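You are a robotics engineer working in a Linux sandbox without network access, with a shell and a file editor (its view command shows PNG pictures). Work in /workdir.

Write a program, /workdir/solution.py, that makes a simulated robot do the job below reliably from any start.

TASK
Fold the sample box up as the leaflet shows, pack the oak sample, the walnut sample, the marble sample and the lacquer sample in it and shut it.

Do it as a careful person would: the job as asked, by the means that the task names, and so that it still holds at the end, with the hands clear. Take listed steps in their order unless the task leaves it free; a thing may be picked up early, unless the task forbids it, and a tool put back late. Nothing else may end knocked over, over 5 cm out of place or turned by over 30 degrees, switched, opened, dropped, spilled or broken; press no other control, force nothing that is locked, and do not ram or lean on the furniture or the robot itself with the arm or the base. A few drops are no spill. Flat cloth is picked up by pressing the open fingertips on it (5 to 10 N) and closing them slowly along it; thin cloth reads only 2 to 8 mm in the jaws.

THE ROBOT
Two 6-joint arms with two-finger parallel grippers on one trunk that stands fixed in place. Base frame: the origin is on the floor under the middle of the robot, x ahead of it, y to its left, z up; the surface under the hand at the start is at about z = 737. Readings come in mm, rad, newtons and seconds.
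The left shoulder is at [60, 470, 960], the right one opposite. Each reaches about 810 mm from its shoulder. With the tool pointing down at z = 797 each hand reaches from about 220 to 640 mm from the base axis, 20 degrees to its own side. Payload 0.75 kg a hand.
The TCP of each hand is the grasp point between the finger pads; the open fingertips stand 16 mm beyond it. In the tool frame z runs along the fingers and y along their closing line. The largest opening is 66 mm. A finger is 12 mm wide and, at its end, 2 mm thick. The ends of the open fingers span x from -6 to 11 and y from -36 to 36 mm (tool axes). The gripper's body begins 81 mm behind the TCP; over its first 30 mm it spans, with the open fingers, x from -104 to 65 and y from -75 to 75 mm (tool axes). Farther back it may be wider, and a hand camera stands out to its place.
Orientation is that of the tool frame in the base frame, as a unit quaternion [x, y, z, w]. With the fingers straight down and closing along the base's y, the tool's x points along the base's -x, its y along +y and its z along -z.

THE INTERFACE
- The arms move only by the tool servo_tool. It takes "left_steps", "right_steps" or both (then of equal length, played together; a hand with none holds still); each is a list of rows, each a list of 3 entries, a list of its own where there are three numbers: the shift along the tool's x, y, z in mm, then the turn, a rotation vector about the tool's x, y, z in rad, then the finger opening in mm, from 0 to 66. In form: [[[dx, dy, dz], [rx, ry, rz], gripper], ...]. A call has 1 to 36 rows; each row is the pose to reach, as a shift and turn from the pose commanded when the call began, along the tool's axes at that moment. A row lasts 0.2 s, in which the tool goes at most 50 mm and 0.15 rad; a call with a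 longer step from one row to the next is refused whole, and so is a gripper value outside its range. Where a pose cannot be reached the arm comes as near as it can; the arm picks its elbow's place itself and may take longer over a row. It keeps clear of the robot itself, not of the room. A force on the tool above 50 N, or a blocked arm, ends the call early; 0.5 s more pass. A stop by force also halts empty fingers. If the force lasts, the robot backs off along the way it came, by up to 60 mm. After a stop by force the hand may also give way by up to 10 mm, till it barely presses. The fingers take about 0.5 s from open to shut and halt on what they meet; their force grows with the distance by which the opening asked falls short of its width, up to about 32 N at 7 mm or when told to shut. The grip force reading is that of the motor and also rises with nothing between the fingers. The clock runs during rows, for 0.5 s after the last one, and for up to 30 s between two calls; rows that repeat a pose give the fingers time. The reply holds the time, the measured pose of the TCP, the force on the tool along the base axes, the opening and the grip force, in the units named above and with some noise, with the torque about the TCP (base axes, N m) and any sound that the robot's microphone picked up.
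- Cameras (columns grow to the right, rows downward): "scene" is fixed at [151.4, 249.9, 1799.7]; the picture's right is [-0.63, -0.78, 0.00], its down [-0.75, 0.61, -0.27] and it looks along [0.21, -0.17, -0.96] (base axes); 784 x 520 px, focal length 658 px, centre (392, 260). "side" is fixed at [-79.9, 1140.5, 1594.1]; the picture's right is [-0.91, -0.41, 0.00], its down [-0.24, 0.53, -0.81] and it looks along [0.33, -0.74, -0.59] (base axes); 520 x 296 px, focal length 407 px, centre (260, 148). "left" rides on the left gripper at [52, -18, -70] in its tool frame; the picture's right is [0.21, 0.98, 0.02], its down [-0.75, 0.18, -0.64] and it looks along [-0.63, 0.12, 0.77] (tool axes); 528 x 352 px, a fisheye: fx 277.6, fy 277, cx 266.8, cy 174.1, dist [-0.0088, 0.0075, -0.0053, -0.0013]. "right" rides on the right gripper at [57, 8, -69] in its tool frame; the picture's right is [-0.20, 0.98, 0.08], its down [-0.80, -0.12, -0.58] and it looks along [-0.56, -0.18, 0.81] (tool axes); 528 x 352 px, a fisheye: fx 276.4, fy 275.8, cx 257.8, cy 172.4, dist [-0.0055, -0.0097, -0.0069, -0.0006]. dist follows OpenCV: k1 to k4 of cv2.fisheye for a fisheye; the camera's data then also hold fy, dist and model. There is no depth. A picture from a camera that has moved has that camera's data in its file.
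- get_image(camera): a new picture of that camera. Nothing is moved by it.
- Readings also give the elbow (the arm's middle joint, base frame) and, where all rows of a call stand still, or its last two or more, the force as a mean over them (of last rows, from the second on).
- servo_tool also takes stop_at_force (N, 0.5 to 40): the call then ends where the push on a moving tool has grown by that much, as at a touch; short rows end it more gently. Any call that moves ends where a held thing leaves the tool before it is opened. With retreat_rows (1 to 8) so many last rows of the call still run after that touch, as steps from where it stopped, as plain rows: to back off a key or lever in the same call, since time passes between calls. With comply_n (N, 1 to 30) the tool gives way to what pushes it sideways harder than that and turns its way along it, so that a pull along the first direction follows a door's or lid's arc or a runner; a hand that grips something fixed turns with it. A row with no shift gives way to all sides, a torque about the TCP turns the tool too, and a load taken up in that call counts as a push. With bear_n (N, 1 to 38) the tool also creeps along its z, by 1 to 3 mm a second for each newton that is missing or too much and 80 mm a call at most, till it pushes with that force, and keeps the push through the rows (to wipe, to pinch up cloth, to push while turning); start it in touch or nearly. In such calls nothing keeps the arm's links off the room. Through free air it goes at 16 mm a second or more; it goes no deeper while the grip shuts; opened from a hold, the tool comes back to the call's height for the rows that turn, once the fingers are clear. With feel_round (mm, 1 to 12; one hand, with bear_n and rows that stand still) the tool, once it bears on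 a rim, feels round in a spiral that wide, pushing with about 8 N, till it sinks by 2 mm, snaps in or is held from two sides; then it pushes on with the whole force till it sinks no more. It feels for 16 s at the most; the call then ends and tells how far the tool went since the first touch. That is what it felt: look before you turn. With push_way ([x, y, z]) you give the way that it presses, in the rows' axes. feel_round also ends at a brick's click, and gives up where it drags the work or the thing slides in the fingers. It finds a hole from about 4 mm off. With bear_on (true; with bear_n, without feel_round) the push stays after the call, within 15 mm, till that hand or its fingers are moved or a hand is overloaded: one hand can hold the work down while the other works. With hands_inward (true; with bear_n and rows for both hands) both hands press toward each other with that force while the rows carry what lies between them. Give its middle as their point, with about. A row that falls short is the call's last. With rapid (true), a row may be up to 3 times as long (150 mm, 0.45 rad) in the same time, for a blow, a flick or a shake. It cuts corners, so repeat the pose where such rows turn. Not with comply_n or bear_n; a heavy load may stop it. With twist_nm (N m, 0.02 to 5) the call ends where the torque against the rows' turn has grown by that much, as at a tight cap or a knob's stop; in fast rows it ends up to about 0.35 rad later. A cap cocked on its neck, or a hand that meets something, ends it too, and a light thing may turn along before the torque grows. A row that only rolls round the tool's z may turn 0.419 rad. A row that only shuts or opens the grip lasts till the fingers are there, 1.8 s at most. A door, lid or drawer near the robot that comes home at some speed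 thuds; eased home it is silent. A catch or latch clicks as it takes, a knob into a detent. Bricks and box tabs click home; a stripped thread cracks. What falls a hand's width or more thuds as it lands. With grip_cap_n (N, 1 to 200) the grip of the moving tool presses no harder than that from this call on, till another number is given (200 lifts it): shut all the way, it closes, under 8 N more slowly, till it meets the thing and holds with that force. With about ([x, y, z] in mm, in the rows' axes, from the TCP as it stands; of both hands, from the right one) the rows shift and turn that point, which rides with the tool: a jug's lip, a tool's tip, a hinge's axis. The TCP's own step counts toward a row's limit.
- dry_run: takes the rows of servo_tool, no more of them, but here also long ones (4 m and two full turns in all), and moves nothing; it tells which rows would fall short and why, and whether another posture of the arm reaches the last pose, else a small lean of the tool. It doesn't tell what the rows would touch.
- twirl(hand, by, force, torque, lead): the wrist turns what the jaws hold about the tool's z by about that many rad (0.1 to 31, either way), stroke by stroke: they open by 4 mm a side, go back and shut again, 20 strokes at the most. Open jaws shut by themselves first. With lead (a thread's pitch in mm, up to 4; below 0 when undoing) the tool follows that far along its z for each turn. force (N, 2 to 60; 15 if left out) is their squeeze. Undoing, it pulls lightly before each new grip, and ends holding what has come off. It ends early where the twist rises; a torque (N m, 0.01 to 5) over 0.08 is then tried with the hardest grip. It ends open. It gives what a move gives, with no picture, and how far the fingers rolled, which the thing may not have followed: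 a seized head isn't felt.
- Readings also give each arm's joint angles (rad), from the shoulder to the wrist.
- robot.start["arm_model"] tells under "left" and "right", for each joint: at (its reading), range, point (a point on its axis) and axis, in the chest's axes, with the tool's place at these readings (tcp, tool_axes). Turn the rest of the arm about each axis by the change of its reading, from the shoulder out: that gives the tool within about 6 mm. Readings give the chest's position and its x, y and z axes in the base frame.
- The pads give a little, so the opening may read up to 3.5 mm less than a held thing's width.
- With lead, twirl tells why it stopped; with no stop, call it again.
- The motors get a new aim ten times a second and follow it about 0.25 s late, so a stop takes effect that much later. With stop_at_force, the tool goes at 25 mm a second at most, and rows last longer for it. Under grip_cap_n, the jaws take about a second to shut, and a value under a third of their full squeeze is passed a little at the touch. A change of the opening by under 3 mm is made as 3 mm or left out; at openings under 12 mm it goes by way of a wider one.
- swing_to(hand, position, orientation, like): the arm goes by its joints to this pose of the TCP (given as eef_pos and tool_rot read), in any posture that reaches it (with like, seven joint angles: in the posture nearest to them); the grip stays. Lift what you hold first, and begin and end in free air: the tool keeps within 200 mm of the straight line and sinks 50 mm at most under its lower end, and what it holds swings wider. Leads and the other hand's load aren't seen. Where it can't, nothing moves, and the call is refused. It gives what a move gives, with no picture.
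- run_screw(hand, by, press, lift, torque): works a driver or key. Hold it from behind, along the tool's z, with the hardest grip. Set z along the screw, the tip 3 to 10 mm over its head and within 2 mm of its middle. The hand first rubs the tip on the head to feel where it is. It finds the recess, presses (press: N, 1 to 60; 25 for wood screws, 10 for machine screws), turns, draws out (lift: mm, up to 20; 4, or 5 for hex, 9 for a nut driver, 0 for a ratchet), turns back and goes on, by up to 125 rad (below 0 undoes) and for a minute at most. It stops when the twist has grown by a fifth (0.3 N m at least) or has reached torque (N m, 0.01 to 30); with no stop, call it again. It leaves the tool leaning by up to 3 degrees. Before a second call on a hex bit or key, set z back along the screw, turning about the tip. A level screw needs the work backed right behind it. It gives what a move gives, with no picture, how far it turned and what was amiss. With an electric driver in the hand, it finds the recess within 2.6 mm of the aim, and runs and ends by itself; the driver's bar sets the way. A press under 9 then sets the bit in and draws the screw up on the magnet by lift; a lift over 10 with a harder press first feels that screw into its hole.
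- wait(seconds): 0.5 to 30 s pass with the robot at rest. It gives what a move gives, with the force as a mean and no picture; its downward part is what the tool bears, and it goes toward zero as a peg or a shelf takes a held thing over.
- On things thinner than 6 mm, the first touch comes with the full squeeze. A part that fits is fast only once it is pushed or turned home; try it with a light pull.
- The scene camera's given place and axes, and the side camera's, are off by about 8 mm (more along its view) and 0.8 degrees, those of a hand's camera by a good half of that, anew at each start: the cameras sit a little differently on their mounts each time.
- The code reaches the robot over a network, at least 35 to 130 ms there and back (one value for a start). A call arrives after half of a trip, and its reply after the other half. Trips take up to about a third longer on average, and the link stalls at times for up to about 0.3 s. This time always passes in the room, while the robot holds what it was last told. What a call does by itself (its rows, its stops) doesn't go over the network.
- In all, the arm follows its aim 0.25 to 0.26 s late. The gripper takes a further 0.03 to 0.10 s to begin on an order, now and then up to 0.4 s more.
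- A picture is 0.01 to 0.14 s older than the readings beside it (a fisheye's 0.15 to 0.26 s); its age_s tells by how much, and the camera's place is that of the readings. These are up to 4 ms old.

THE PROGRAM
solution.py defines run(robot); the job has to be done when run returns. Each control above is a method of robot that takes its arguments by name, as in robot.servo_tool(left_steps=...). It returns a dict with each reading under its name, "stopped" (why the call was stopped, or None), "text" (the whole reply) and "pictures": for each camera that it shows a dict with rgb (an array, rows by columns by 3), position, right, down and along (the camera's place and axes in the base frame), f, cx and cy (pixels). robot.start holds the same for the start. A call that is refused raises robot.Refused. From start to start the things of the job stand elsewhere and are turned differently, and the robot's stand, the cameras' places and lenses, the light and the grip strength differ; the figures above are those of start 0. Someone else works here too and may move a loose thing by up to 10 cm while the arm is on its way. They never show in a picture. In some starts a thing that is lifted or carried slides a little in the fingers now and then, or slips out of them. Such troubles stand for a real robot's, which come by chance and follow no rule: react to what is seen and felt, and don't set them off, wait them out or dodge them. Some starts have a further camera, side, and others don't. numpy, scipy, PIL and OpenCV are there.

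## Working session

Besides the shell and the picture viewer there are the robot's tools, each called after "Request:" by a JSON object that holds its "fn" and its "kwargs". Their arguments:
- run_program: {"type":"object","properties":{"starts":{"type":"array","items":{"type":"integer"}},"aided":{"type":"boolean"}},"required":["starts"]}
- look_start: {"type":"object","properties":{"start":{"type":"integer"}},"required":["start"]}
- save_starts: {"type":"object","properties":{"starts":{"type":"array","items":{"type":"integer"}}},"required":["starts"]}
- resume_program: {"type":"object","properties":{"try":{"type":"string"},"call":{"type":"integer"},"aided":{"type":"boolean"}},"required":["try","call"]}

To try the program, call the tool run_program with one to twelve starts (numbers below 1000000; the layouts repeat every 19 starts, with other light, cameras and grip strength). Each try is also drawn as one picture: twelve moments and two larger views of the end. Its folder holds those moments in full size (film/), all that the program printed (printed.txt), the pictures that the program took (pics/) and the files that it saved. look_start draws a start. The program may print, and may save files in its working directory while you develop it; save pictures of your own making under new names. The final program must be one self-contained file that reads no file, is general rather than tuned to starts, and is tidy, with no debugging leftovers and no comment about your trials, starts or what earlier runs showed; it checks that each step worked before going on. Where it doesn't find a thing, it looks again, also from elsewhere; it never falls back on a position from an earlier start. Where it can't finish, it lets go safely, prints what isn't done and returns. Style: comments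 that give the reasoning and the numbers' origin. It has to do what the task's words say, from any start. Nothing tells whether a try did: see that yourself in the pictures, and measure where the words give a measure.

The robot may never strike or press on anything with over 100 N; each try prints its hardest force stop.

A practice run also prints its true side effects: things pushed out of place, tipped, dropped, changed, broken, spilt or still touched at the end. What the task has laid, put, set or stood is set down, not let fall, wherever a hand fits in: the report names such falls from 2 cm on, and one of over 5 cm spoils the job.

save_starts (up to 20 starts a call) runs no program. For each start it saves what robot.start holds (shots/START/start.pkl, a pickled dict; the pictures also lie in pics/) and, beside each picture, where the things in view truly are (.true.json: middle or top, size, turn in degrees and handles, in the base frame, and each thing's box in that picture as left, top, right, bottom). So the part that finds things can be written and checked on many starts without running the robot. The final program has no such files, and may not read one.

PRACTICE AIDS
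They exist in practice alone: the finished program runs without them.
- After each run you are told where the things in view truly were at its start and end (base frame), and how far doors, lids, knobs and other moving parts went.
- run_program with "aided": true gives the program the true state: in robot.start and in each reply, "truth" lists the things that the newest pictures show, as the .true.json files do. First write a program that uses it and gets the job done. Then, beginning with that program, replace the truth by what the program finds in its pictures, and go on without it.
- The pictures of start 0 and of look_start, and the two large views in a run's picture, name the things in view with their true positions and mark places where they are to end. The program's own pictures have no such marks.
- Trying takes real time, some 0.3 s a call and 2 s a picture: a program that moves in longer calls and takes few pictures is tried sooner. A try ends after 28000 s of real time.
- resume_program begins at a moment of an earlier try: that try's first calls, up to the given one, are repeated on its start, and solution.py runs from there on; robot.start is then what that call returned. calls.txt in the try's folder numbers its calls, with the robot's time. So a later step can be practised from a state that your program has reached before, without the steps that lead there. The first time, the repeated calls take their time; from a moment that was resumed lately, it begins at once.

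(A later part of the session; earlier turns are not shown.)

```bash
cd /workdir && cat src/a_core.py
```

```text
"""Fold the sample box, pack the four samples in it and shut it.

The blank lies loose and its creases spring back, so it is first slid to where both
arms reach it: one hand holds it down while the other bends a panel past its place.
The hand cameras are calibrated on the flat blank, and after every step a hinged
model of the blank is fitted to their pictures to see what the step achieved.

Lengths are in mm, forces in N, joint angles in rad and all other angles in degrees.
The box frame has its origin on the table under the middle of the box's floor, with
y toward the lid and z up.
"""
import re
from collections import namedtuple
from functools import lru_cache
from itertools import product

import cv2
import numpy as np
from scipy import ndimage
from scipy.optimize import linear_sum_assignment
from scipy.spatial.distance import cdist
from scipy.spatial.transform import Rotation


class Setback(Exception):
    """A step did not go as planned; it may be tried again after a new look."""


class GiveUp(Exception):
    """The job cannot be finished."""


# ---------------------------------------------------------------- geometry

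UP = np.array([0.0, 0.0, 1.0])

# A pose of a hand: the point midway between its fingertips, its axes, its opening.
Pose = namedtuple("Pose", "p R width")


def vec(*values):
    return np.array(values, float)


def norm(v):
    return np.linalg.norm(v, axis=-1)


def cos_sin(angle):
    return vec(np.cos(np.radians(angle)), np.sin(np.radians(angle)))


def level(angle):
    """The horizontal unit vector with that bearing."""
    return vec(*cos_sin(angle), 0)


def bearing(v):
    return np.degrees(np.arctan2(v[1], v[0]))


def wrap(angle):
    return (angle + 180) % 360 - 180


def about(axis, radians):
    """Rotation about the coordinate axis 0, 1 or 2."""
    j, k = (axis + 1) % 3, (axis + 2) % 3
    R = np.eye(3)
    R[j, j] = R[k, k] = np.cos(radians)
    R[k, j] = np.sin(radians)
    R[j, k] = -R[k, j]
    return R


def rot_x(angle):
    return about(0, np.radians(angle))


def rot_y(angle):
    return about(1, np.radians(angle))


def rot_z(angle):
    return about(2, np.radians(angle))


def from_rotvec(v):
    return cv2.Rodrigues(np.asarray(v, float))[0]


def to_rotvec(R):
    return Rotation.from_matrix(R).as_rotvec()


def tipped(toward, angle):
    """Rotation that tips the vertical over by `angle` toward a bearing."""
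    return rot_z(toward) @ rot_y(angle) @ rot_z(-toward)


def hand_axes(closing, lean=0, tilt=0, flip=1):
    """Axes of a hand that points down and closes along the bearing `closing`.

    `tilt` tips the hand's body away from that bearing, `lean` tips it sideways
    (both fingertips stay level), and `flip` = -1 turns it half round.
    """
    down = np.array([[0, flip, 0], [flip, 0, 0], [0, 0, -1.0]])
    return rot_z(closing) @ rot_y(-tilt) @ rot_x(-lean) @ down


def shifted(pose, shift):
    return pose._replace(p=pose.p + shift)


def swung(pose, pivot, R):
    return Pose(pivot + R @ (pose.p - pivot), R @ pose.R, pose.width)


def opened(pose, width):
    return pose._replace(width=width)


def between(start, poses, step, turn):
    """The poses with others filled in, at most `step` mm and `turn` rad apart."""
    filled = []
    for end in poses:
        swing = to_rotvec(start.R.T @ end.R)
        count = int(np.ceil(max(norm(end.p - start.p) / step, norm(swing) / turn, 1)))
        for part in np.arange(1, count + 1) / count:
            filled.append(Pose(start.p + (end.p - start.p) * part,
                               start.R @ from_rotvec(swing * part), end.width))
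        start = end
    return filled


# ---------------------------------------------------------------- one arm

# Link lengths, the kink of the upper arm and the joint ranges, from the arm model.
UPPER_ARM, FOREARM, WRIST_TO_TIP, KINK = 305.85, 300.0, 215.7, 0.19595
JOINT_LOW = vec(-3.054, -1.815, 0.035, -3.054, -1.8326, -3.054)
JOINT_HIGH = vec(3.054, 1.2217, 3.107, 3.054, 2.199, 3.054)
TCP_TO_TIP, OPEN = 16.0, 66.0
# How the soft joints lag their command, identified from commands and readings:
# stiffness (N m/rad), sag per N m of gravity, and the dead band of friction (rad).
STIFFNESS = vec(200, 300, 400, 75, 100, 30)
SAG = vec(0, -0.0028, -0.0018, -0.0135, -0.0026, 0)
DEAD_BAND = vec(0.0027, 0.0095, 0.0072, 0.0018, 0.0033, 0.004)
DEAD_BAND_PER_LOAD = vec(0, 0.00125, 0, 0, 0, 0)
# Balls that cover the hand, measured in pictures of it: tool x, tool y (a finger's
# from its pad), height above the fingertips, radius.
FINGER_BALLS = [(0, 2, 5, 6), (0, 5, 20, 12), (0, 10, 45, 19), (0, 12, 75, 26)]
BODY_BALLS = ([(0, y, 107, 27) for y in (-54, -20, 20, 54)]
              + [(0, 0, height, 40) for height in (145, 185, 216)]
              + [(58, 0, 97, 25), (-55, 0, 135, 33), (-80, 0, 135, 33)])


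class Arm:
    """Kinematics of one arm, and what has to be commanded to get it somewhere.

    `q` are true joint angles: the readings plus the calibrated `offset`.
    """

    def __init__(self, name, reply):
        self.name = name
        self.side = 1 if name == "left" else -1
        self.signs = vec(-self.side, 1, 1, -self.side, 1, -self.side)
        self.shoulder = vec(60, 470 * self.side, reply["chest position"][2])
        # Calibration: joint offsets, shift of the shoulder, error of the camera mount.
        self.offset, self.shift, self.mount = np.zeros(6), np.zeros(3), np.zeros(6)
        self.push = np.zeros(3)  # force that the fingertips are to exert
        self.read(reply)
        self.start_over(min(self.width, OPEN))

    def read(self, reply):
        # The position is read more finely than the joints, so it refines them.
        q = np.delete(reply[self.name + "_joint angles"], 2)
        R = self.forward(q)[1]
        tip = reply[self.name + "_eef_pos"] + R[:, 2] * TCP_TO_TIP + self.shift
        self.reading = self.inverse(tip, R, q)
        self.width = reply[self.name + "_width"]

    @property
    def q(self):
        return self.reading + self.offset

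    @property
    def pose(self):
        return Pose(*self.forward(self.q), self.width)

    def stopped(self):
        """After a stop the robot commands the place where the arm is, sag included."""
        self.command = self.reading + self.lead(self.q, 0)
        self.command_known = False

    def start_over(self, width):
        """Take the place where the arm is as its goal."""
        self.stopped()
        self.goal_q, self.goal = self.q, opened(self.pose, width)
        self.heading, self.trim = np.zeros(6), np.zeros(6)

    def chain(self, q):
        """Shoulder, elbow, wrist, the tool's axes and the six joint axes."""
        a = q * self.signs
        waist = about(2, a[0])
        fore = waist @ about(1, a[1] + a[2] - np.pi / 2)
        rolled = fore @ about(0, a[3])
        R = (rolled @ about(1, a[4]) @ about(0, a[5]))[:, ::-1] * [-1, 1, 1]
        shoulder = self.shoulder + self.shift
        elbow = shoulder + waist @ about(1, a[1] + KINK)[:, 2] * UPPER_ARM
        axes = vec(waist[:, 2], waist[:, 1], waist[:, 1], fore[:, 0], rolled[:, 1], R[:, 2])
        return shoulder, elbow, elbow + fore[:, 0] * FOREARM, R, axes * self.signs[:, None]

    def forward(self, q):
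        wrist, R = self.chain(q)[2:4]
        return wrist + R[:, 2] * WRIST_TO_TIP, R

    def inverse(self, p, R, near):
        """Joint angles for a pose: of the two wrist postures, the one nearer `near`."""
        wrist = p - R[:, 2] * WRIST_TO_TIP - self.shoulder - self.shift
        a, b = UPPER_ARM, FOREARM
        span = np.clip(norm(wrist), 20, a + b - 1e-3)
        upper = (np.arctan2(norm(wrist[:2]), wrist[2])
                 - np.arccos((a * a + span * span - b * b) / (2 * a * span)))
        bend = np.pi - np.arccos((a * a + b * b - span * span) / (2 * a * b))
        waist = np.arctan2(wrist[1], wrist[0])
        fore = about(2, waist) @ about(1, upper + bend - np.pi / 2)
        M = fore.T @ (R * [-1, 1, 1])[:, ::-1]
        postures = []
        for k in (1, -1):
            q = self.signs * vec(waist, upper - KINK, bend + KINK,
                                 np.arctan2(k * M[1, 0], -k * M[2, 0]),
                                 k * np.arccos(np.clip(M[0, 0], -1, 1)),
                                 np.arctan2(k * M[0, 1], k * M[0, 2]))
            postures.append(near + (q - near + np.pi) % (2 * np.pi) - np.pi)
        return min(postures, key=lambda q: abs(q - near).sum())

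    def posture(self, pose):
        """Joint angles for a pose, with the forearm not rolled much past a quarter turn."""
        q = self.inverse(pose.p, pose.R, vec(0.8, 0.8, 1, 0, 0.3, 0))
        other = q * [1, 1, 1, 1, -1, 1] - np.sign(q) * [0, 0, 0, np.pi, 0, np.pi]
        return min(q, other, key=lambda q: abs(q[3]) + 0.66 * (q[4] < 0))

    def lead(self, q, heading):
        """How far the command must lie ahead of q, for joints going by `heading`."""
        shoulder, elbow, wrist, R, axes = self.chain(q)
        pivots = vec(shoulder, shoulder, elbow, wrist, wrist, wrist)
        load = np.zeros(6)
        for mass, middle, carriers in ((0.8, 0.3 * shoulder + 0.7 * elbow, 2),
                                       (0.85, 0.3 * elbow + 0.7 * wrist, 3),
                                       (0.9, wrist + R[:, 2] * 90, 5)):
            lever = middle - pivots
            torque = (axes[:, 1] * lever[:, 0] - axes[:, 0] * lever[:, 1]) * mass * 9.81e-3
            load[:carriers] += torque[:carriers]
        return load * SAG + heading * (DEAD_BAND + abs(load) * DEAD_BAND_PER_LOAD)

    def command_for(self, q):
        """The command that brings the joints to q while the tips exert `push`."""
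        shoulder, elbow, wrist, R, axes = self.chain(q)
        levers = (wrist + R[:, 2] * WRIST_TO_TIP
                  - vec(shoulder, shoulder, elbow, wrist, wrist, wrist))
        give = np.cross(axes, levers) @ self.push / 1000 / STIFFNESS
        return q - self.offset + self.lead(q, self.heading) + self.trim + give

    def tcp(self, command):
        """The TCP's pose for a command, as the robot itself reckons it."""
        p, R = self.forward(command)
        return p - self.shift - R[:, 2] * TCP_TO_TIP, R

    def balls(self, q, width):
        """Rows of x, y, z, radius that cover the hand and the forearm."""
        _, elbow, wrist, R, _ = self.chain(q)
        hand = vec(*[(x, k * (width / 2 + y), height, radius)
                     for x, y, height, radius in FINGER_BALLS for k in (1, -1)], *BODY_BALLS)
        hand[:, 2] = WRIST_TO_TIP - hand[:, 2]
        hand[:, :3] = wrist + hand[:, :3] @ R.T
        forearm = np.full((6, 4), 40.0)
        forearm[:, :3] = wrist + np.outer(np.arange(1, 7) / 6, elbow - wrist)
        return np.vstack([hand, forearm])

    def drawn_in(self, pose):
        """The pose, drawn toward the shoulder if the wrist would be out of reach."""
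        wrist = pose.p - pose.R[:, 2] * WRIST_TO_TIP - self.shoulder
        reach = np.sqrt(592 ** 2 - wrist[2] ** 2) - 0.15 * max(wrist[2], 0)
        return shifted(pose, -wrist * [1, 1, 0] * max(0, 1 - reach / norm(wrist[:2])))


def gap(balls, others):
    """The least distance between two sets of balls."""
    if not len(balls) or not len(others):
        return np.inf
    return (cdist(balls[:, :3], others[:, :3]) - balls[:, 3:] - others[:, 3]).min()


# ---------------------------------------------------------------- moving both arms

# The platform that carries the arms overhangs the table: front edge, underside, top.
PLATFORM_X, PLATFORM_LOW, PLATFORM_HIGH = 192.0, 773.0, 833.0
TABLE_Z = 737.0  # as told, to within 10 mm; the calibration finds the true height
NO_BALLS = np.zeros((0, 4))

# A checked way for one arm. `margin` is the room to spare, in mm or their like.
Way = namedtuple("Way", "arm make option poses q balls margin cost")


class Rig:
    """Plans and sends the motions of the two arms."""

    def __init__(self, robot):
        self.robot = robot
        self.left, self.right = self.arms = [Arm(name, robot.start) for name in ("left", "right")]
        self.obstacles = NO_BALLS  # the leaflet's stand
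        self.table_z = TABLE_Z
        self.clicks = 0

    def other(self, arm):
        return self.right if arm is self.left else self.left

    def call(self, control, **arguments):
        try:
            reply = getattr(self.robot, control)(**arguments)
        except self.robot.Refused as refusal:
            raise Setback(f"{control} was refused: {refusal}") from None
        if control != "get_image":
            for arm in self.arms:
                arm.read(reply)
        self.clicks += reply["text"].count("click")
        DEV.reply(control, reply)  # DEV
        return reply

    def wait(self, seconds):
        self.call("wait", seconds=seconds)

    def move(self, arm, poses, step=25, turn=0.1, dwell=0, touching=False, **options):
        """Go through the poses in straight lines, then stay for `dwell` rows.

        In free air, what the arm falls short by is trimmed off its next commands.
        """
        poses = between(arm.goal, poses, step, turn)
        free = not (touching or arm.push.any())
        q, moved_from, rows = arm.goal_q, (arm.q if free else arm.goal_q.copy()), []
        for pose in poses + poses[-1:] * dwell:
            q = arm.inverse(pose.p, pose.R, q)
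            if (np.any(q - arm.offset < JOINT_LOW + 0.02) or np.any(q - arm.offset > JOINT_HIGH - 0.02)
                    or norm(arm.forward(q)[0] - pose.p) > 1):
                raise Setback(f"the {arm.name} arm does not reach {pose.p.round()}")
            moving = abs(q - moved_from) > 0.0015
            arm.heading[moving] = np.sign(q - moved_from)[moving]
            moved_from[moving] = q[moving]
            rows.append((arm.command_for(q), float(np.clip(pose.width, 0, OPEN))))
        arm.goal_q, arm.goal = q, poses[-1]
        before = arm.q
        self.send(arm, rows, 42 if free else 12, options)
        DEV.moved(arm, free)  # DEV
        if free:
            # A joint that has stayed stuck beyond its goal tells nothing.
            tells = (abs(arm.q - before) > 0.002) | ((q - arm.q) * arm.heading > 0)
            arm.trim += 0.6 * tells * np.clip(q - arm.q, -0.01, 0.01)

    def send(self, arm, rows, longest, options):
        """Send joint commands as servo rows, each within the limits for a row."""
        while rows:
            split, last = [], arm.command
            for command, width in rows:
                (p0, R0), (p1, R1) = arm.tcp(last), arm.tcp(command)
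                count = int(np.ceil(max(norm(p1 - p0) / longest, norm(to_rotvec(R0.T @ R1)) / 0.135,
                                        abs(command - last).max() / 0.16, 1) - 1e-3))
                split += [(last + (command - last) * k / count, width) for k in range(1, count + 1)]
                last = command
            p0, R0 = arm.tcp(arm.command)
            steps = []
            for command, width in split[:36]:
                p, R = arm.tcp(command)
                steps.append([(R0.T @ (p - p0)).tolist(), to_rotvec(R0.T @ R).tolist(), width])
            reply = self.call("servo_tool", **{arm.name + "_steps": steps}, **options)
            arm.command, rows = command, split[36:]
            other = self.other(arm)
            if "held thing left" in reply["text"]:
                # Card that slides in the jaws ends a call too; callers check the opening.
                # A stop resets both hands' commands, so the other has to take up its push anew.
                arm.stopped()
                other.stopped()
                if other.push.any():
                    self.move(other, [other.goal])
                row = re.search(r"in row (\d+)", reply["text"])
                rows = split[(int(row.group(1)) if row else len(steps)) - 1:]
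            elif reply["stopped"] or "out of reach" in reply["text"]:
                arm.start_over(width)
                other.stopped()
                raise Setback(f"the {arm.name} arm was stopped: {reply['stopped'] or 'out of reach'}")

    def settle(self, arm):
        """In free air, close in on the goal until it is met to about a millimetre."""
        for _ in range(3):
            if norm(arm.pose.p - arm.goal.p) > 1.2:
                self.move(arm, [arm.goal])

    def insist(self, arm, along=None):
        """Against springy card the arm gives by about 2 mm a newton: push to make that up.

        With `along`, only what is missing in that direction counts.
        """
        for _ in range(2):
            short = arm.goal.p - arm.pose.p
            if along is not None:
                short = along * (along @ short)
            if norm(short) > 1.2:
                arm.push = arm.push + np.clip(0.7 * short, -4, 4)
                self.move(arm, [arm.goal])

    def pin_command(self, arm):
        """Rows count from the last command, which only swing_to sets outright."""
        if not arm.command_known:
            arm.trim[:] = 0
            command = arm.command_for(arm.goal_q)
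            p, R = arm.tcp(command)
            self.call("swing_to", hand=arm.name, position=p.tolist(),
                      orientation=Rotation.from_matrix(R).as_quat().tolist(),
                      like=np.insert(command, 2, 0).tolist())
            arm.command, arm.command_known = command, True

    def room(self, balls):
        """Distance of balls from platform and obstacles, and but for fingers from the table."""
        x, _, z, radius = balls.T
        beyond = np.maximum([x - PLATFORM_X, np.maximum(z - PLATFORM_HIGH, PLATFORM_LOW - z)], 0)
        return min((np.hypot(*beyond) - radius).min(), gap(balls, self.obstacles),
                   (z - radius)[radius > 20].min() - self.table_z)

    def ways(self, arm, make, options, cost=lambda *option: 0, avoid=NO_BALLS):
        """The options for which the arm can go through the poses `make(*option)`."""
        found = []
        for option in options:
            poses = make(*option)
            q = first = arm.posture(poses[0])
            margin, balls = np.inf, []
            for pose in poses:
                last, q = q, arm.inverse(pose.p, pose.R, q)
                # Keep off the joints' ends, the stretched elbow and the straight wrist.
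                margin = min(margin, 200 * (min(*(q - JOINT_LOW), *(JOINT_HIGH - q)) - 0.05),
                             200 * (q[2] - 0.4), 200 * (abs(q[4]) - 0.15),
                             40 * (1.2 - abs(q[3] - last[3])))
                if margin < 0:
                    break
                balls.append(arm.balls(q, pose.width))
            else:
                balls = np.vstack(balls)
                # The balls are up to 10 mm larger than what they cover.
                margin = min(margin, self.room(balls) + 10, gap(balls, avoid) + 3)
                if margin > 0:
                    found.append(Way(arm, make, option, poses, first, balls, margin, cost(*option)))
        return found

    def clearance(self, way):
        """The way's margin, with the other arm where it now is."""
        other = self.other(way.arm)
        return min(way.margin, gap(way.balls, other.balls(other.q, other.width)) + 10)

    @staticmethod
    def merit(way, margin):
        """Room counts up to 25 mm; beyond, what is cheap and needs little turning wins."""
        return min(margin, 25) - way.cost - 0.5 * abs(way.q - way.arm.goal_q)[3:].sum()

    def best(self, ways, purpose):
        if not ways:
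            raise Setback(f"no hand reaches to {purpose}")
        way = max(ways, key=lambda way: self.merit(way, self.clearance(way)))
        DEV.log("plan", purpose, way.arm.name, way.option, round(way.margin), round(self.clearance(way)))  # DEV
        return way

    def travel(self, arm, pose, near, avoid):
        """Go to a pose by the joints, as directly as the things to `avoid` allow."""
        self.pin_command(arm)
        other = self.other(arm)
        avoid = np.vstack([avoid, other.balls(other.q, other.width)])
        end = arm.inverse(pose.p, pose.R, near)
        lowest = min(arm.goal.p[2], pose.p[2])

        def raised(pose, q, rise, aside):
            pose = arm.drawn_in(shifted(pose, vec(0, aside * arm.side, rise)))
            return arm.inverse(pose.p, pose.R, q)

        routes = []
        for rise, aside in ((0, 0), (50, 0), (120, 0), (50, 100), (150, 150)):
            knots = [arm.goal_q, end]
            if rise:
                knots[1:1] = [raised(arm.goal, arm.goal_q, rise, aside), raised(pose, end, rise, aside)]
            route = np.vstack([np.linspace(a, b, int(abs(b - a).max() / 0.09) + 2)[1:]
                               for a, b in zip(knots, knots[1:])])
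            poses = [Pose(*arm.forward(q), pose.width) for q in route]
            balls = np.vstack([arm.balls(q, max(pose.width, arm.width)) for q in route])
            dip = lowest - min(step.p[2] for step in poses)
            routes.append((min(self.room(balls), gap(balls, avoid), 25 - dip, 15) - 0.02 * rise, poses))
            if routes[-1][0] > 11:
                break
        room, poses = max(routes, key=lambda route: route[0])
        if room < 5: DEV.log("tight travel", arm.name, [round(r[0]) for r in routes])  # DEV
        if room < -15:
            raise Setback(f"the {arm.name} arm finds no free way")
        self.move(arm, poses, step=40, turn=0.13, dwell=1)
```

```bash
cd /workdir && cat src/d_bench.py src/g_run.py src/z_dev.py
```

```text
# ---------------------------------------------------------------- looking and reaching

FLIPS = (1, -1)
CAMERA_ON_HAND = vec(52, 0, -84)  # from the fingertips, near enough for aiming it


def view_pose(arm, eye, target, roll):
    """Pose of a hand whose camera is at `eye` and sees `target` beyond the fingertips."""
    line = eye - target
    R = (tipped(bearing(line), np.degrees(np.arccos(line[2] / norm(line))))
         @ hand_axes(bearing(arm.shoulder - target) - 90 + roll) @ rot_y(20))
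    return Pose(eye - R @ CAMERA_ON_HAND, R, OPEN)


class Bench:
    """What is known of the things on the table, and the moves that all steps share."""

    def __init__(self, robot):
        self.rig = Rig(robot)
        self.blank = Blank((0, 0, TABLE_Z), 0)
        self.table = None
        self.samples, self.packed = {}, {}
        self.sightings = []  # views of the blank, for the calibration
        self.scene_camera = None  # its corrected place and axes
        self.unsure = []  # creases that were worked on since the last look
        self.last_look = self.rig.left, 0, 20
        self.holder = None  # the arm that holds the box down

    def things(self):
        return np.vstack([self.blank.balls(), sample_balls(self.samples.values())])

    def picture(self, arm=None):
        camera = arm.name if arm else "scene"
        view = View(self.rig.call("get_image", camera=camera)["pictures"][camera], self.rig, arm)
        if not arm and self.scene_camera:
            view.p, view.R = self.scene_camera
            view.develop()
        rim, outward, _ = self.blank.rim()
        view.learn_colours(self.table.bare(self.blank) if self.table else WORK_AREA.at_height(TABLE_Z),
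                           (rim - 10 * outward)[None])
        return view

    def view_from(self, arm, eye, target, roll=0):
        """A picture from as near to `eye` as the arm gets."""
        def make(nearer, higher, turn):
            place = eye + level(bearing(arm.shoulder - eye)) * (too_far + nearer) + UP * higher
            return [view_pose(arm, place, target, roll + turn)]

        too_far = max(norm((eye - arm.shoulder)[:2]) - 620, 0)
        way = self.rig.best(self.rig.ways(
            arm, make, product((0, 30, 60, 100, 150, 210), (0, 60, 120), (0, 40, -40, 80, -80)),
            lambda nearer, higher, turn: 0.1 * (nearer + higher) + 0.05 * abs(turn), self.things()), "look")
        self.rig.travel(arm, way.poses[0], way.q, self.things())
        return self.picture(arm)

    def survey(self, stations):
        """Picture the blank with both hands, and calibrate the arms on it."""
        blank, views = self.blank.folded({}), []
        for arm in self.rig.arms:
            self.rest(self.rig.other(arm))
            for y, height, roll in stations:
                views.append(self.view_from(arm, blank.to_base((0, y, height)), blank.to_base((0, y, 0)), roll))
        self.rest(arm)
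        search_blank(views, blank)
        sightings = [(view, blank) for view in views]
        matched, sought, _ = calibrate(self.rig, self.sightings + sightings, (40, 30, 20, 10, 5, 3, 3))
        DEV.log("survey", matched, sought, DEV.off(blank))  # DEV
        if matched < max(500, 0.7 * sought):
            raise Setback("the blank was not recognised")
        self.sightings += sightings
        DEV.save("sightings", (freeze(self), freeze([v for v, _ in self.sightings]), [(id(k), freeze(k)) for _, k in self.sightings], DEV.truth))  # DEV
        self.blank.place, self.blank.yaw, self.rig.table_z = blank.place.copy(), blank.yaw, blank.place[2]
        for view in views:
            view.develop()
        return views

    def expect(self, angles):
        """Note where creases should come to rest; the next look measures them."""
        self.blank.angle.update(angles)
        self.unsure += [panel for panel in angles if panel not in self.unsure]

    def look(self, arm, y, z=20):
        """Measure the box from two places over a point on its middle line."""
        self.last_look = arm, y, z
        eyes = [self.blank.to_base((x, y + aside * arm.side, z + 240)) for x, aside in ((-80, -30), (80, 70))]
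        eyes.sort(key=lambda eye: norm(eye - arm.goal.p))
        views = [self.view_from(arm, eye, self.blank.to_base((0, y, z))) for eye in eyes]
        DEV.before(self, views)  # DEV
        near = self.blank.folded({})
        share, found = track(views, near, self.unsure, self.table), near
        if share < 0.7:  # it may have been shifted
            anywhere = self.blank.folded({})
            search_blank(views + [self.picture()], anywhere)
            if track(views, anywhere, self.unsure, self.table) > max(share + 0.05, 0.55):
                share, found = 1, anywhere
        DEV.after(found, share)  # DEV
        if share < 0.5:
            raise Setback("the box was not recognised")
        self.blank.place, self.blank.yaw, self.blank.angle = found.place, found.yaw, found.angle
        self.unsure = []

    def rest(self, arm):
        """Take a hand out of the other's way and out of the scene camera's sight."""
        if arm is self.holder:
            self.release()

        def make(y, z):
            return [Pose(vec(290, y * arm.side, z), hand_axes(90), OPEN)]

        way = self.rig.best(self.rig.ways(arm, make, product((380, 480), (960, 1040)),
                                          lambda y, z: 0.02 * (y + z), self.things()), "rest")
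        if norm(arm.goal.p - way.poses[0].p) > 20:
            self.rig.travel(arm, way.poses[0], way.q, self.things())

    def reach(self, way, offset):
        """Travel to a place `offset` from a way's first pose, then go straight to that."""
        arm, first = way.arm, way.poses[0]
        self.rig.travel(arm, arm.drawn_in(shifted(first, offset)), way.q, self.things())
        self.rig.move(arm, [first], step=15)
        self.rig.settle(arm)

    def skim(self, arm, poses):
        """Feel for the table at the first pose, then go on just above it.

        The fingertips are grippy, so one that drags on the table jams and has to be raised.
        """
        arm.push = -12 * UP
        self.rig.move(arm, poses[:1], dwell=1)
        arm.push, height = np.zeros(3), arm.pose.p[2] - arm.goal.p[2] + 0.6
        trim, poses = -0.6, between(arm.goal, poses, 30, 0.1)
        for pose in poses + poses[-1:] * 3:
            self.rig.move(arm, [shifted(pose, UP * (height + trim))], step=7, turn=0.04, touching=True)
            lag = arm.pose.p - pose.p
            if norm(lag[:2]) > 4:
                height += 0.7
            elif pose is poses[-1]:
                break
            trim -= 0.6 * (lag[2] - height)

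    def leave(self, arm, offset):
        arm.push = np.zeros(3)
        self.rig.move(arm, [arm.drawn_in(shifted(arm.goal, offset))], step=12, touching=True)

    def release(self):
        if self.holder:
            arm, self.holder = self.holder, None
            self.leave(arm, UP * (self.blank.place[2] + 80 - arm.goal.p[2]))

    def alone(self, purpose, ways):
        """Choose among the ways of a one-handed step, with the other hand at rest."""
        self.release()
        if ways:
            arm = max(ways, key=lambda way: self.rig.merit(way, way.margin)).arm
            self.rest(self.rig.other(arm))
            ways = [way for way in ways if way.arm is arm]
        return self.rig.best(ways, purpose)

    def holds(self, arm, spots):
        """Ways to press both fingertips on one of the spots (y, z), the first ones best."""
        def make(spot, closing, lean, flip, width):
            pose = self.blank.touch(vec(0, *spot), closing, lean * arm.side, 0, flip, width)
            return [shifted(pose, UP * 10), pose]

        return self.rig.ways(
            arm, make, product(spots, (0, 30 * arm.side), (0, 15, 28, 40, 50), FLIPS, (OPEN, 24)),
            lambda spot, closing, lean, flip, width: 3 * spots.index(spot) + 0.05 * lean - 0.1 * width,
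            self.things()[norm(self.things()[:, :3] - self.blank.to_base((0, *WALL_TOP))) > 60]
            if WALL_TOP in spots else self.things())

    def held(self, purpose, ways, spots, look_at):
        """Choose a way and a hold that keep clear of each other, and hold the box down.

        Returns the way as it is after a look at the box in that hold.
        """
        rig = self.rig
        holder = rig.other(rig.best(ways, purpose).arm)
        holds = self.holds(holder, spots)
        if not holds:
            raise Setback(f"no hand reaches to hold the box to {purpose}")

        def in_place(hold):
            return (self.holder is holder and norm(hold.poses[1].p - holder.goal.p) < 12
                    and abs(hold.q - holder.goal_q).max() < 0.12 and hold.poses[1].width == holder.goal.width)

        def room(way, hold):
            return min(way.margin, hold.margin + 10, gap(way.balls, hold.balls) + 10)

        way, hold = max(product(ways, holds), key=lambda pair: (
            rig.merit(pair[0], room(*pair)) - pair[1].cost + 10 * in_place(pair[1])))
        DEV.log("held", purpose, way.option, round(way.margin), hold.option, round(hold.margin), round(room(way, hold)), in_place(hold))  # DEV
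        if room(way, hold) < -10:
            raise Setback(f"the hands are in each other's way to {purpose}")
        if not in_place(hold):
            self.rest(way.arm)
            self.release()
            self.reach(hold, UP * (70 - hold.option[0][1]))
            self.holder, holder.push = holder, -UP * HOLD_FORCE
            rig.move(holder, hold.poses[1:])
            self.look(way.arm, *look_at)
        return way._replace(poses=way.make(*way.option))

    def let_go(self):
        """Free both hands from whatever they touch, the holding one last."""
        for arm in sorted(self.rig.arms, key=lambda arm: arm is self.holder):
            if arm is not self.holder and (arm.goal.p[2] < self.blank.place[2] + 60
                                           or gap(arm.balls(arm.q, arm.width), self.things()) < 15):
                arm.push = np.zeros(3)
                self.rig.move(arm, [opened(shifted(arm.pose, UP * 2), arm.width + 20)], dwell=2, touching=True)
                self.leave(arm, 20 * UP - 50 * arm.goal.R[:, 2])
            self.rest(arm)


HOLD_FORCE = 22  # the table's friction then takes some 10 N sideways
WALL_TOP = (-83, 51)  # y and z of the locked front wall's top


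# ---------------------------------------------------------------- the job

def refine_calibration(bench):
    """Add close views of the blank where the hands will work on it."""
    bench.survey([(-130, 220, 0), (0, 300, 70), (200, 230, -60)])


# What to do, where the box has to be for it, and how.
STEPS = [
    ("find the blank and the samples", None, take_stock),
    ("calibrate the hands", LEFT_PLACE, refine_calibration),
    *[(f"fold the {side}", LEFT_PLACE, fold_side, side) for side in SIDES],
    *[(f"fold the {ear}", LEFT_PLACE, fold_ear, ear) for ear in ("right back ear", "left back ear")],
    ("calibrate the hands again", RIGHT_PLACE, refine_calibration),
    *[(f"fold the {ear}", RIGHT_PLACE, fold_ear, ear) for ear in ("right front ear", "left front ear")],
    ("fold and lock the front wall", RIGHT_PLACE, fold_front),
    ("raise the back wall", RIGHT_PLACE, raise_back_wall),
    ("fold the right wing", RIGHT_PLACE, fold_in_jaws, "right wing", (119, 263), 92, 84),
    ("fold the left wing", RIGHT_PLACE, fold_in_jaws, "left wing", (-119, 263), 92, 84),
    ("fold the flap", RIGHT_PLACE, fold_in_jaws, "flap", (0, 318), 68, 55, 25),
    *[(f"pack the {name} sample", None, pack, name) for name in SAMPLE_COLOURS],
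    ("shut the box", None, shut_lid),
]


def attempt(bench, place, step, *arguments):
    """Do a step; after a setback let go, see how the box stands and try again."""
    for tries_left in range(5, -1, -1):
        try:
            if tries_left < 5:
                bench.let_go()
                if bench.table:
                    bench.look(*bench.last_look)
            if place:
                slide_box(bench, place, 25 if tries_left > 3 else 10)
            return step(bench, *arguments)
        except Setback as setback:
            DEV.log("SETBACK", setback)  # DEV
            if DEV.give_up(setback): raise GiveUp(setback)  # DEV
            if not tries_left:
                raise GiveUp(setback) from None


def run(robot):
    bench = Bench(robot)
    bench = DEV.begin(bench)  # DEV
    for index, (what, *how) in enumerate(STEPS):
        if DEV.step(bench, index, what): continue  # DEV
        try:
            attempt(bench, *how)
        except GiveUp as reason:
            print(f"Could not {what}: {reason}.")
            break  # DEV
            print("Not done:", "; ".join(entry[0] for entry in STEPS[index:]))
            break
    try:
        bench.let_go()
    except Setback as setback:
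        print(f"The hands could not be drawn back: {setback}.")
import pickle, time, zlib, base64, traceback
def freeze(o,top=False):
    if isinstance(o,Arm) and not top: return ('@arm',o.name)
    if isinstance(o,Rig): return ('@rig',[freeze(a.__dict__) for a in o.arms],{k:v for k,v in o.__dict__.items() if k not in('robot','arms','left','right')})
    if isinstance(o,View): return ('@obj','View',freeze({k:v for k,v in o.__dict__.items() if k in 'arm rgb focal centre fisheye p R robot_balls reading width on_tool'.split()}))
    if isinstance(o,(Bench,Blank,Table)): return ('@obj',type(o).__name__,freeze({k:v for k,v in o.__dict__.items() if k!='sightings'}))
    if isinstance(o,Way): return None
    if hasattr(o,'_fields'): return ('@nt',type(o).__name__,[freeze(x) for x in o])
    if isinstance(o,dict): return {k:freeze(v) for k,v in o.items()}
    if isinstance(o,(list,tuple)): return type(o)(freeze(x) for x in o)
    if isinstance(o,np.ndarray): return o.astype(np.float16) if o.size>20000 and o.dtype==float else o.copy()
    return o
def thaw(o,C):
    if isinstance(o,tuple) and o and isinstance(o[0],str) and o[0][:1]=='@':
        if o[0]=='@arm': return getattr(C['rig'],o[1])
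        if o[0]=='@nt': return globals()[o[1]](*thaw(o[2],C))
        if o[0]=='@rig':
            r=C['rig']=Rig.__new__(Rig); r.__dict__.update(o[2]); r.robot=C.get('robot'); r.arms=[Arm.__new__(Arm) for _ in o[1]]; r.left,r.right=r.arms
            for a,d in zip(r.arms,o[1]): a.__dict__.update(thaw(d,C))
            return r
        k=globals()[o[1]]; x=k.__new__(k); x.__dict__.update(thaw(o[2],C))
        if k is Bench: x.sightings=[]; x.__dict__.setdefault('last_look',(x.rig.left,0,20))
        return x
    if isinstance(o,dict): return {k:thaw(v,C) for k,v in o.items()}
    if isinstance(o,(list,tuple)): return type(o)(thaw(x,C) for x in o)
    if isinstance(o,np.ndarray) and o.dtype==np.float16: return o.astype(float)
    return o
def abbr(n): return dict(flap='FL',lid='L').get(n) or ''.join(w[0] for w in n.split()).upper()
class Dev:
    n=0; truth={}; f=None; t=0; STATE=None; first=0; last=99; cheat=False; k=0; match=None; quiet=('plan look','plan rest','plan take','plan fold','plan raise','plan swing')
    def log(s,*a):
        if ' '.join(map(str,a[:2])).startswith(s.quiet): return
        if s.f is None: s.f=open('log.txt','w')
        with np.printoptions(precision=1,suppress=True,linewidth=250): print(f'#{s.n}',*a,file=s.f,flush=True)
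    def reply(s,control,r):
        s.n+=1; s.t=r.get('t',s.t); s.take(r); s.force={k:r.get(k+'_force',s.force.get(k)) for k in('left','right')}
        for l in r['text'].split('\n'):
            if l and not l.startswith(('t:','left_','right_','chest','left joints','right joints','taken','stops so far')): s.log('!!',control,l[:160])
    def take(s,r):
        s.fresh={t['name'].replace('sample box ','').replace('lid ',''):dict(t,n=s.n) for t in r.get('truth',[])}; s.truth=dict(s.truth,**s.fresh)
    def save(s,name,obj): open(name+'.pkz','wb').write(zlib.compress(pickle.dumps(obj),1))
    def slow(s,b,arm,poses,cams=(),**k):
        for i,p in enumerate(poses):
            b.rig.move(arm,[p],**k); s.state(b,f'{i} F{np.round(s.force[arm.name]).astype(int)}',arm)
            for c in cams: b.rig.call('get_image',camera=c)
    jf=None
    def moved(s,a,free):
        if s.jf is None: s.jf=open('joints.txt','w')
        print(s.n,a.side,int(free),int(a.command_known),*np.r_[a.goal_q,a.q,a.command+a.offset,a.heading,a.trim,a.push,a.lead(a.q,0)].round(5),file=s.jf,flush=True)
    def mark(s,b,i,name): s.save(name,(freeze(b),i,s.n,s.truth))
    force={}
    def begin(s,b):
        s.take(b.rig.robot.start)
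        if s.STATE:
            st,s.first,s.n,s.truth=pickle.loads(zlib.decompress(base64.b64decode(s.STATE))); b=thaw(st,dict(robot=b.rig.robot))
        return b
    def step(s,b,i,what):
        if not s.first<=i<=s.last+1: return True
        s.save(f'state_{i}',(freeze(b),i,s.n,s.truth)); s.log('=====',i,what,f't={s.t:.0f}'); return i>s.last
    setbacks=0; patience=4
    def give_up(s,e):
        s.setbacks+='sample' not in str(e); return s.setbacks>=s.patience
    def off(s,k):
        t=s.truth.get('sample box')
        if not t: return ''
        d=-k.to_box(vec(*t['centre'][:2],t['foot_top_z'][0]))
        return f"err {d[0]:.0f},{d[1]:.0f},{d[2]:.0f},{wrap(k.yaw-t['yaw']):.0f}".replace('-0','0')+(f" tilt{t['tilt']}" if t['tilt'] else '')
    said={}; pull=0; tips=False
    def angles(s,k=None):
        out=[]
        for n in PANELS:
            t=s.fresh.get(n,{}).get('now')
            if t is None: continue
            bad=k and abs(k.angle[n]-t)>3.5
            if abs(t-s.said.get(n,0))>1.9 or bad: s.said[n]=t; out.append(f"{abbr(n)}={t:.0f}"+(f"(est {k.angle[n]:.0f})" if bad else ''))
        return ' '.join(out)
    def state(s,b,tag,a):
        B=rot_z(b.blank.yaw); f=lambda v:','.join(str(round(x)) for x in v)
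        s.log(' ',tag,f'lag {f((a.pose.p-a.goal.p)@B)} push {f(a.push@B)} w{a.width:.1f}',s.off(b.blank),s.angles(),*([b.blank.to_box(a.pose.p+k*a.pose.R[:,1]*a.width/2) for k in(1,-1)] if s.tips else []))
    def sample(s,name,x,old):
        t=s.truth.get(name+' sample'); s.log('  sample',name,x.p[:2],'moved',round(norm(x.p-old)),round(float(x.score),2),*(['err',x.p[:2]-t['centre'][:2],round(wrap(2*(x.yaw-t['yaw']))/2)] if t else []))
    def before(s,b,views):
        s.fresh={k:t for k,t in s.truth.items() if t['n']>s.n-2*len(views)}
        s.save(f'look_{s.n:04d}',(freeze(b),freeze(views),s.truth,list(s.fresh)))
        if s.cheat:
            for n in PANELS:
                if 'now' in s.fresh.get(n,{}): b.blank.angle[n]=float(s.fresh[n]['now'])*(abs(s.fresh[n]['now'])>1)
            if 0<b.blank.angle['wall top']+b.blank.angle['inner wall']<50: b.blank.angle['inner wall']+=b.blank.angle['wall top']; b.blank.angle['wall top']=0
            b.unsure=[]
    def after(s,k,share):
        est=' '.join(f"{abbr(n)}={k.angle[n]:.0f}" for n in PANELS if abs(k.angle[n]-s.said.get(n,0))>1.9)
        s.log('  look',f'{share:.2f}',k.place[:2].round(),round(k.yaw),s.off(k),s.angles(k) if s.truth else est)
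        if not s.truth: s.said.update(k.angle)
DEV=Dev()
```

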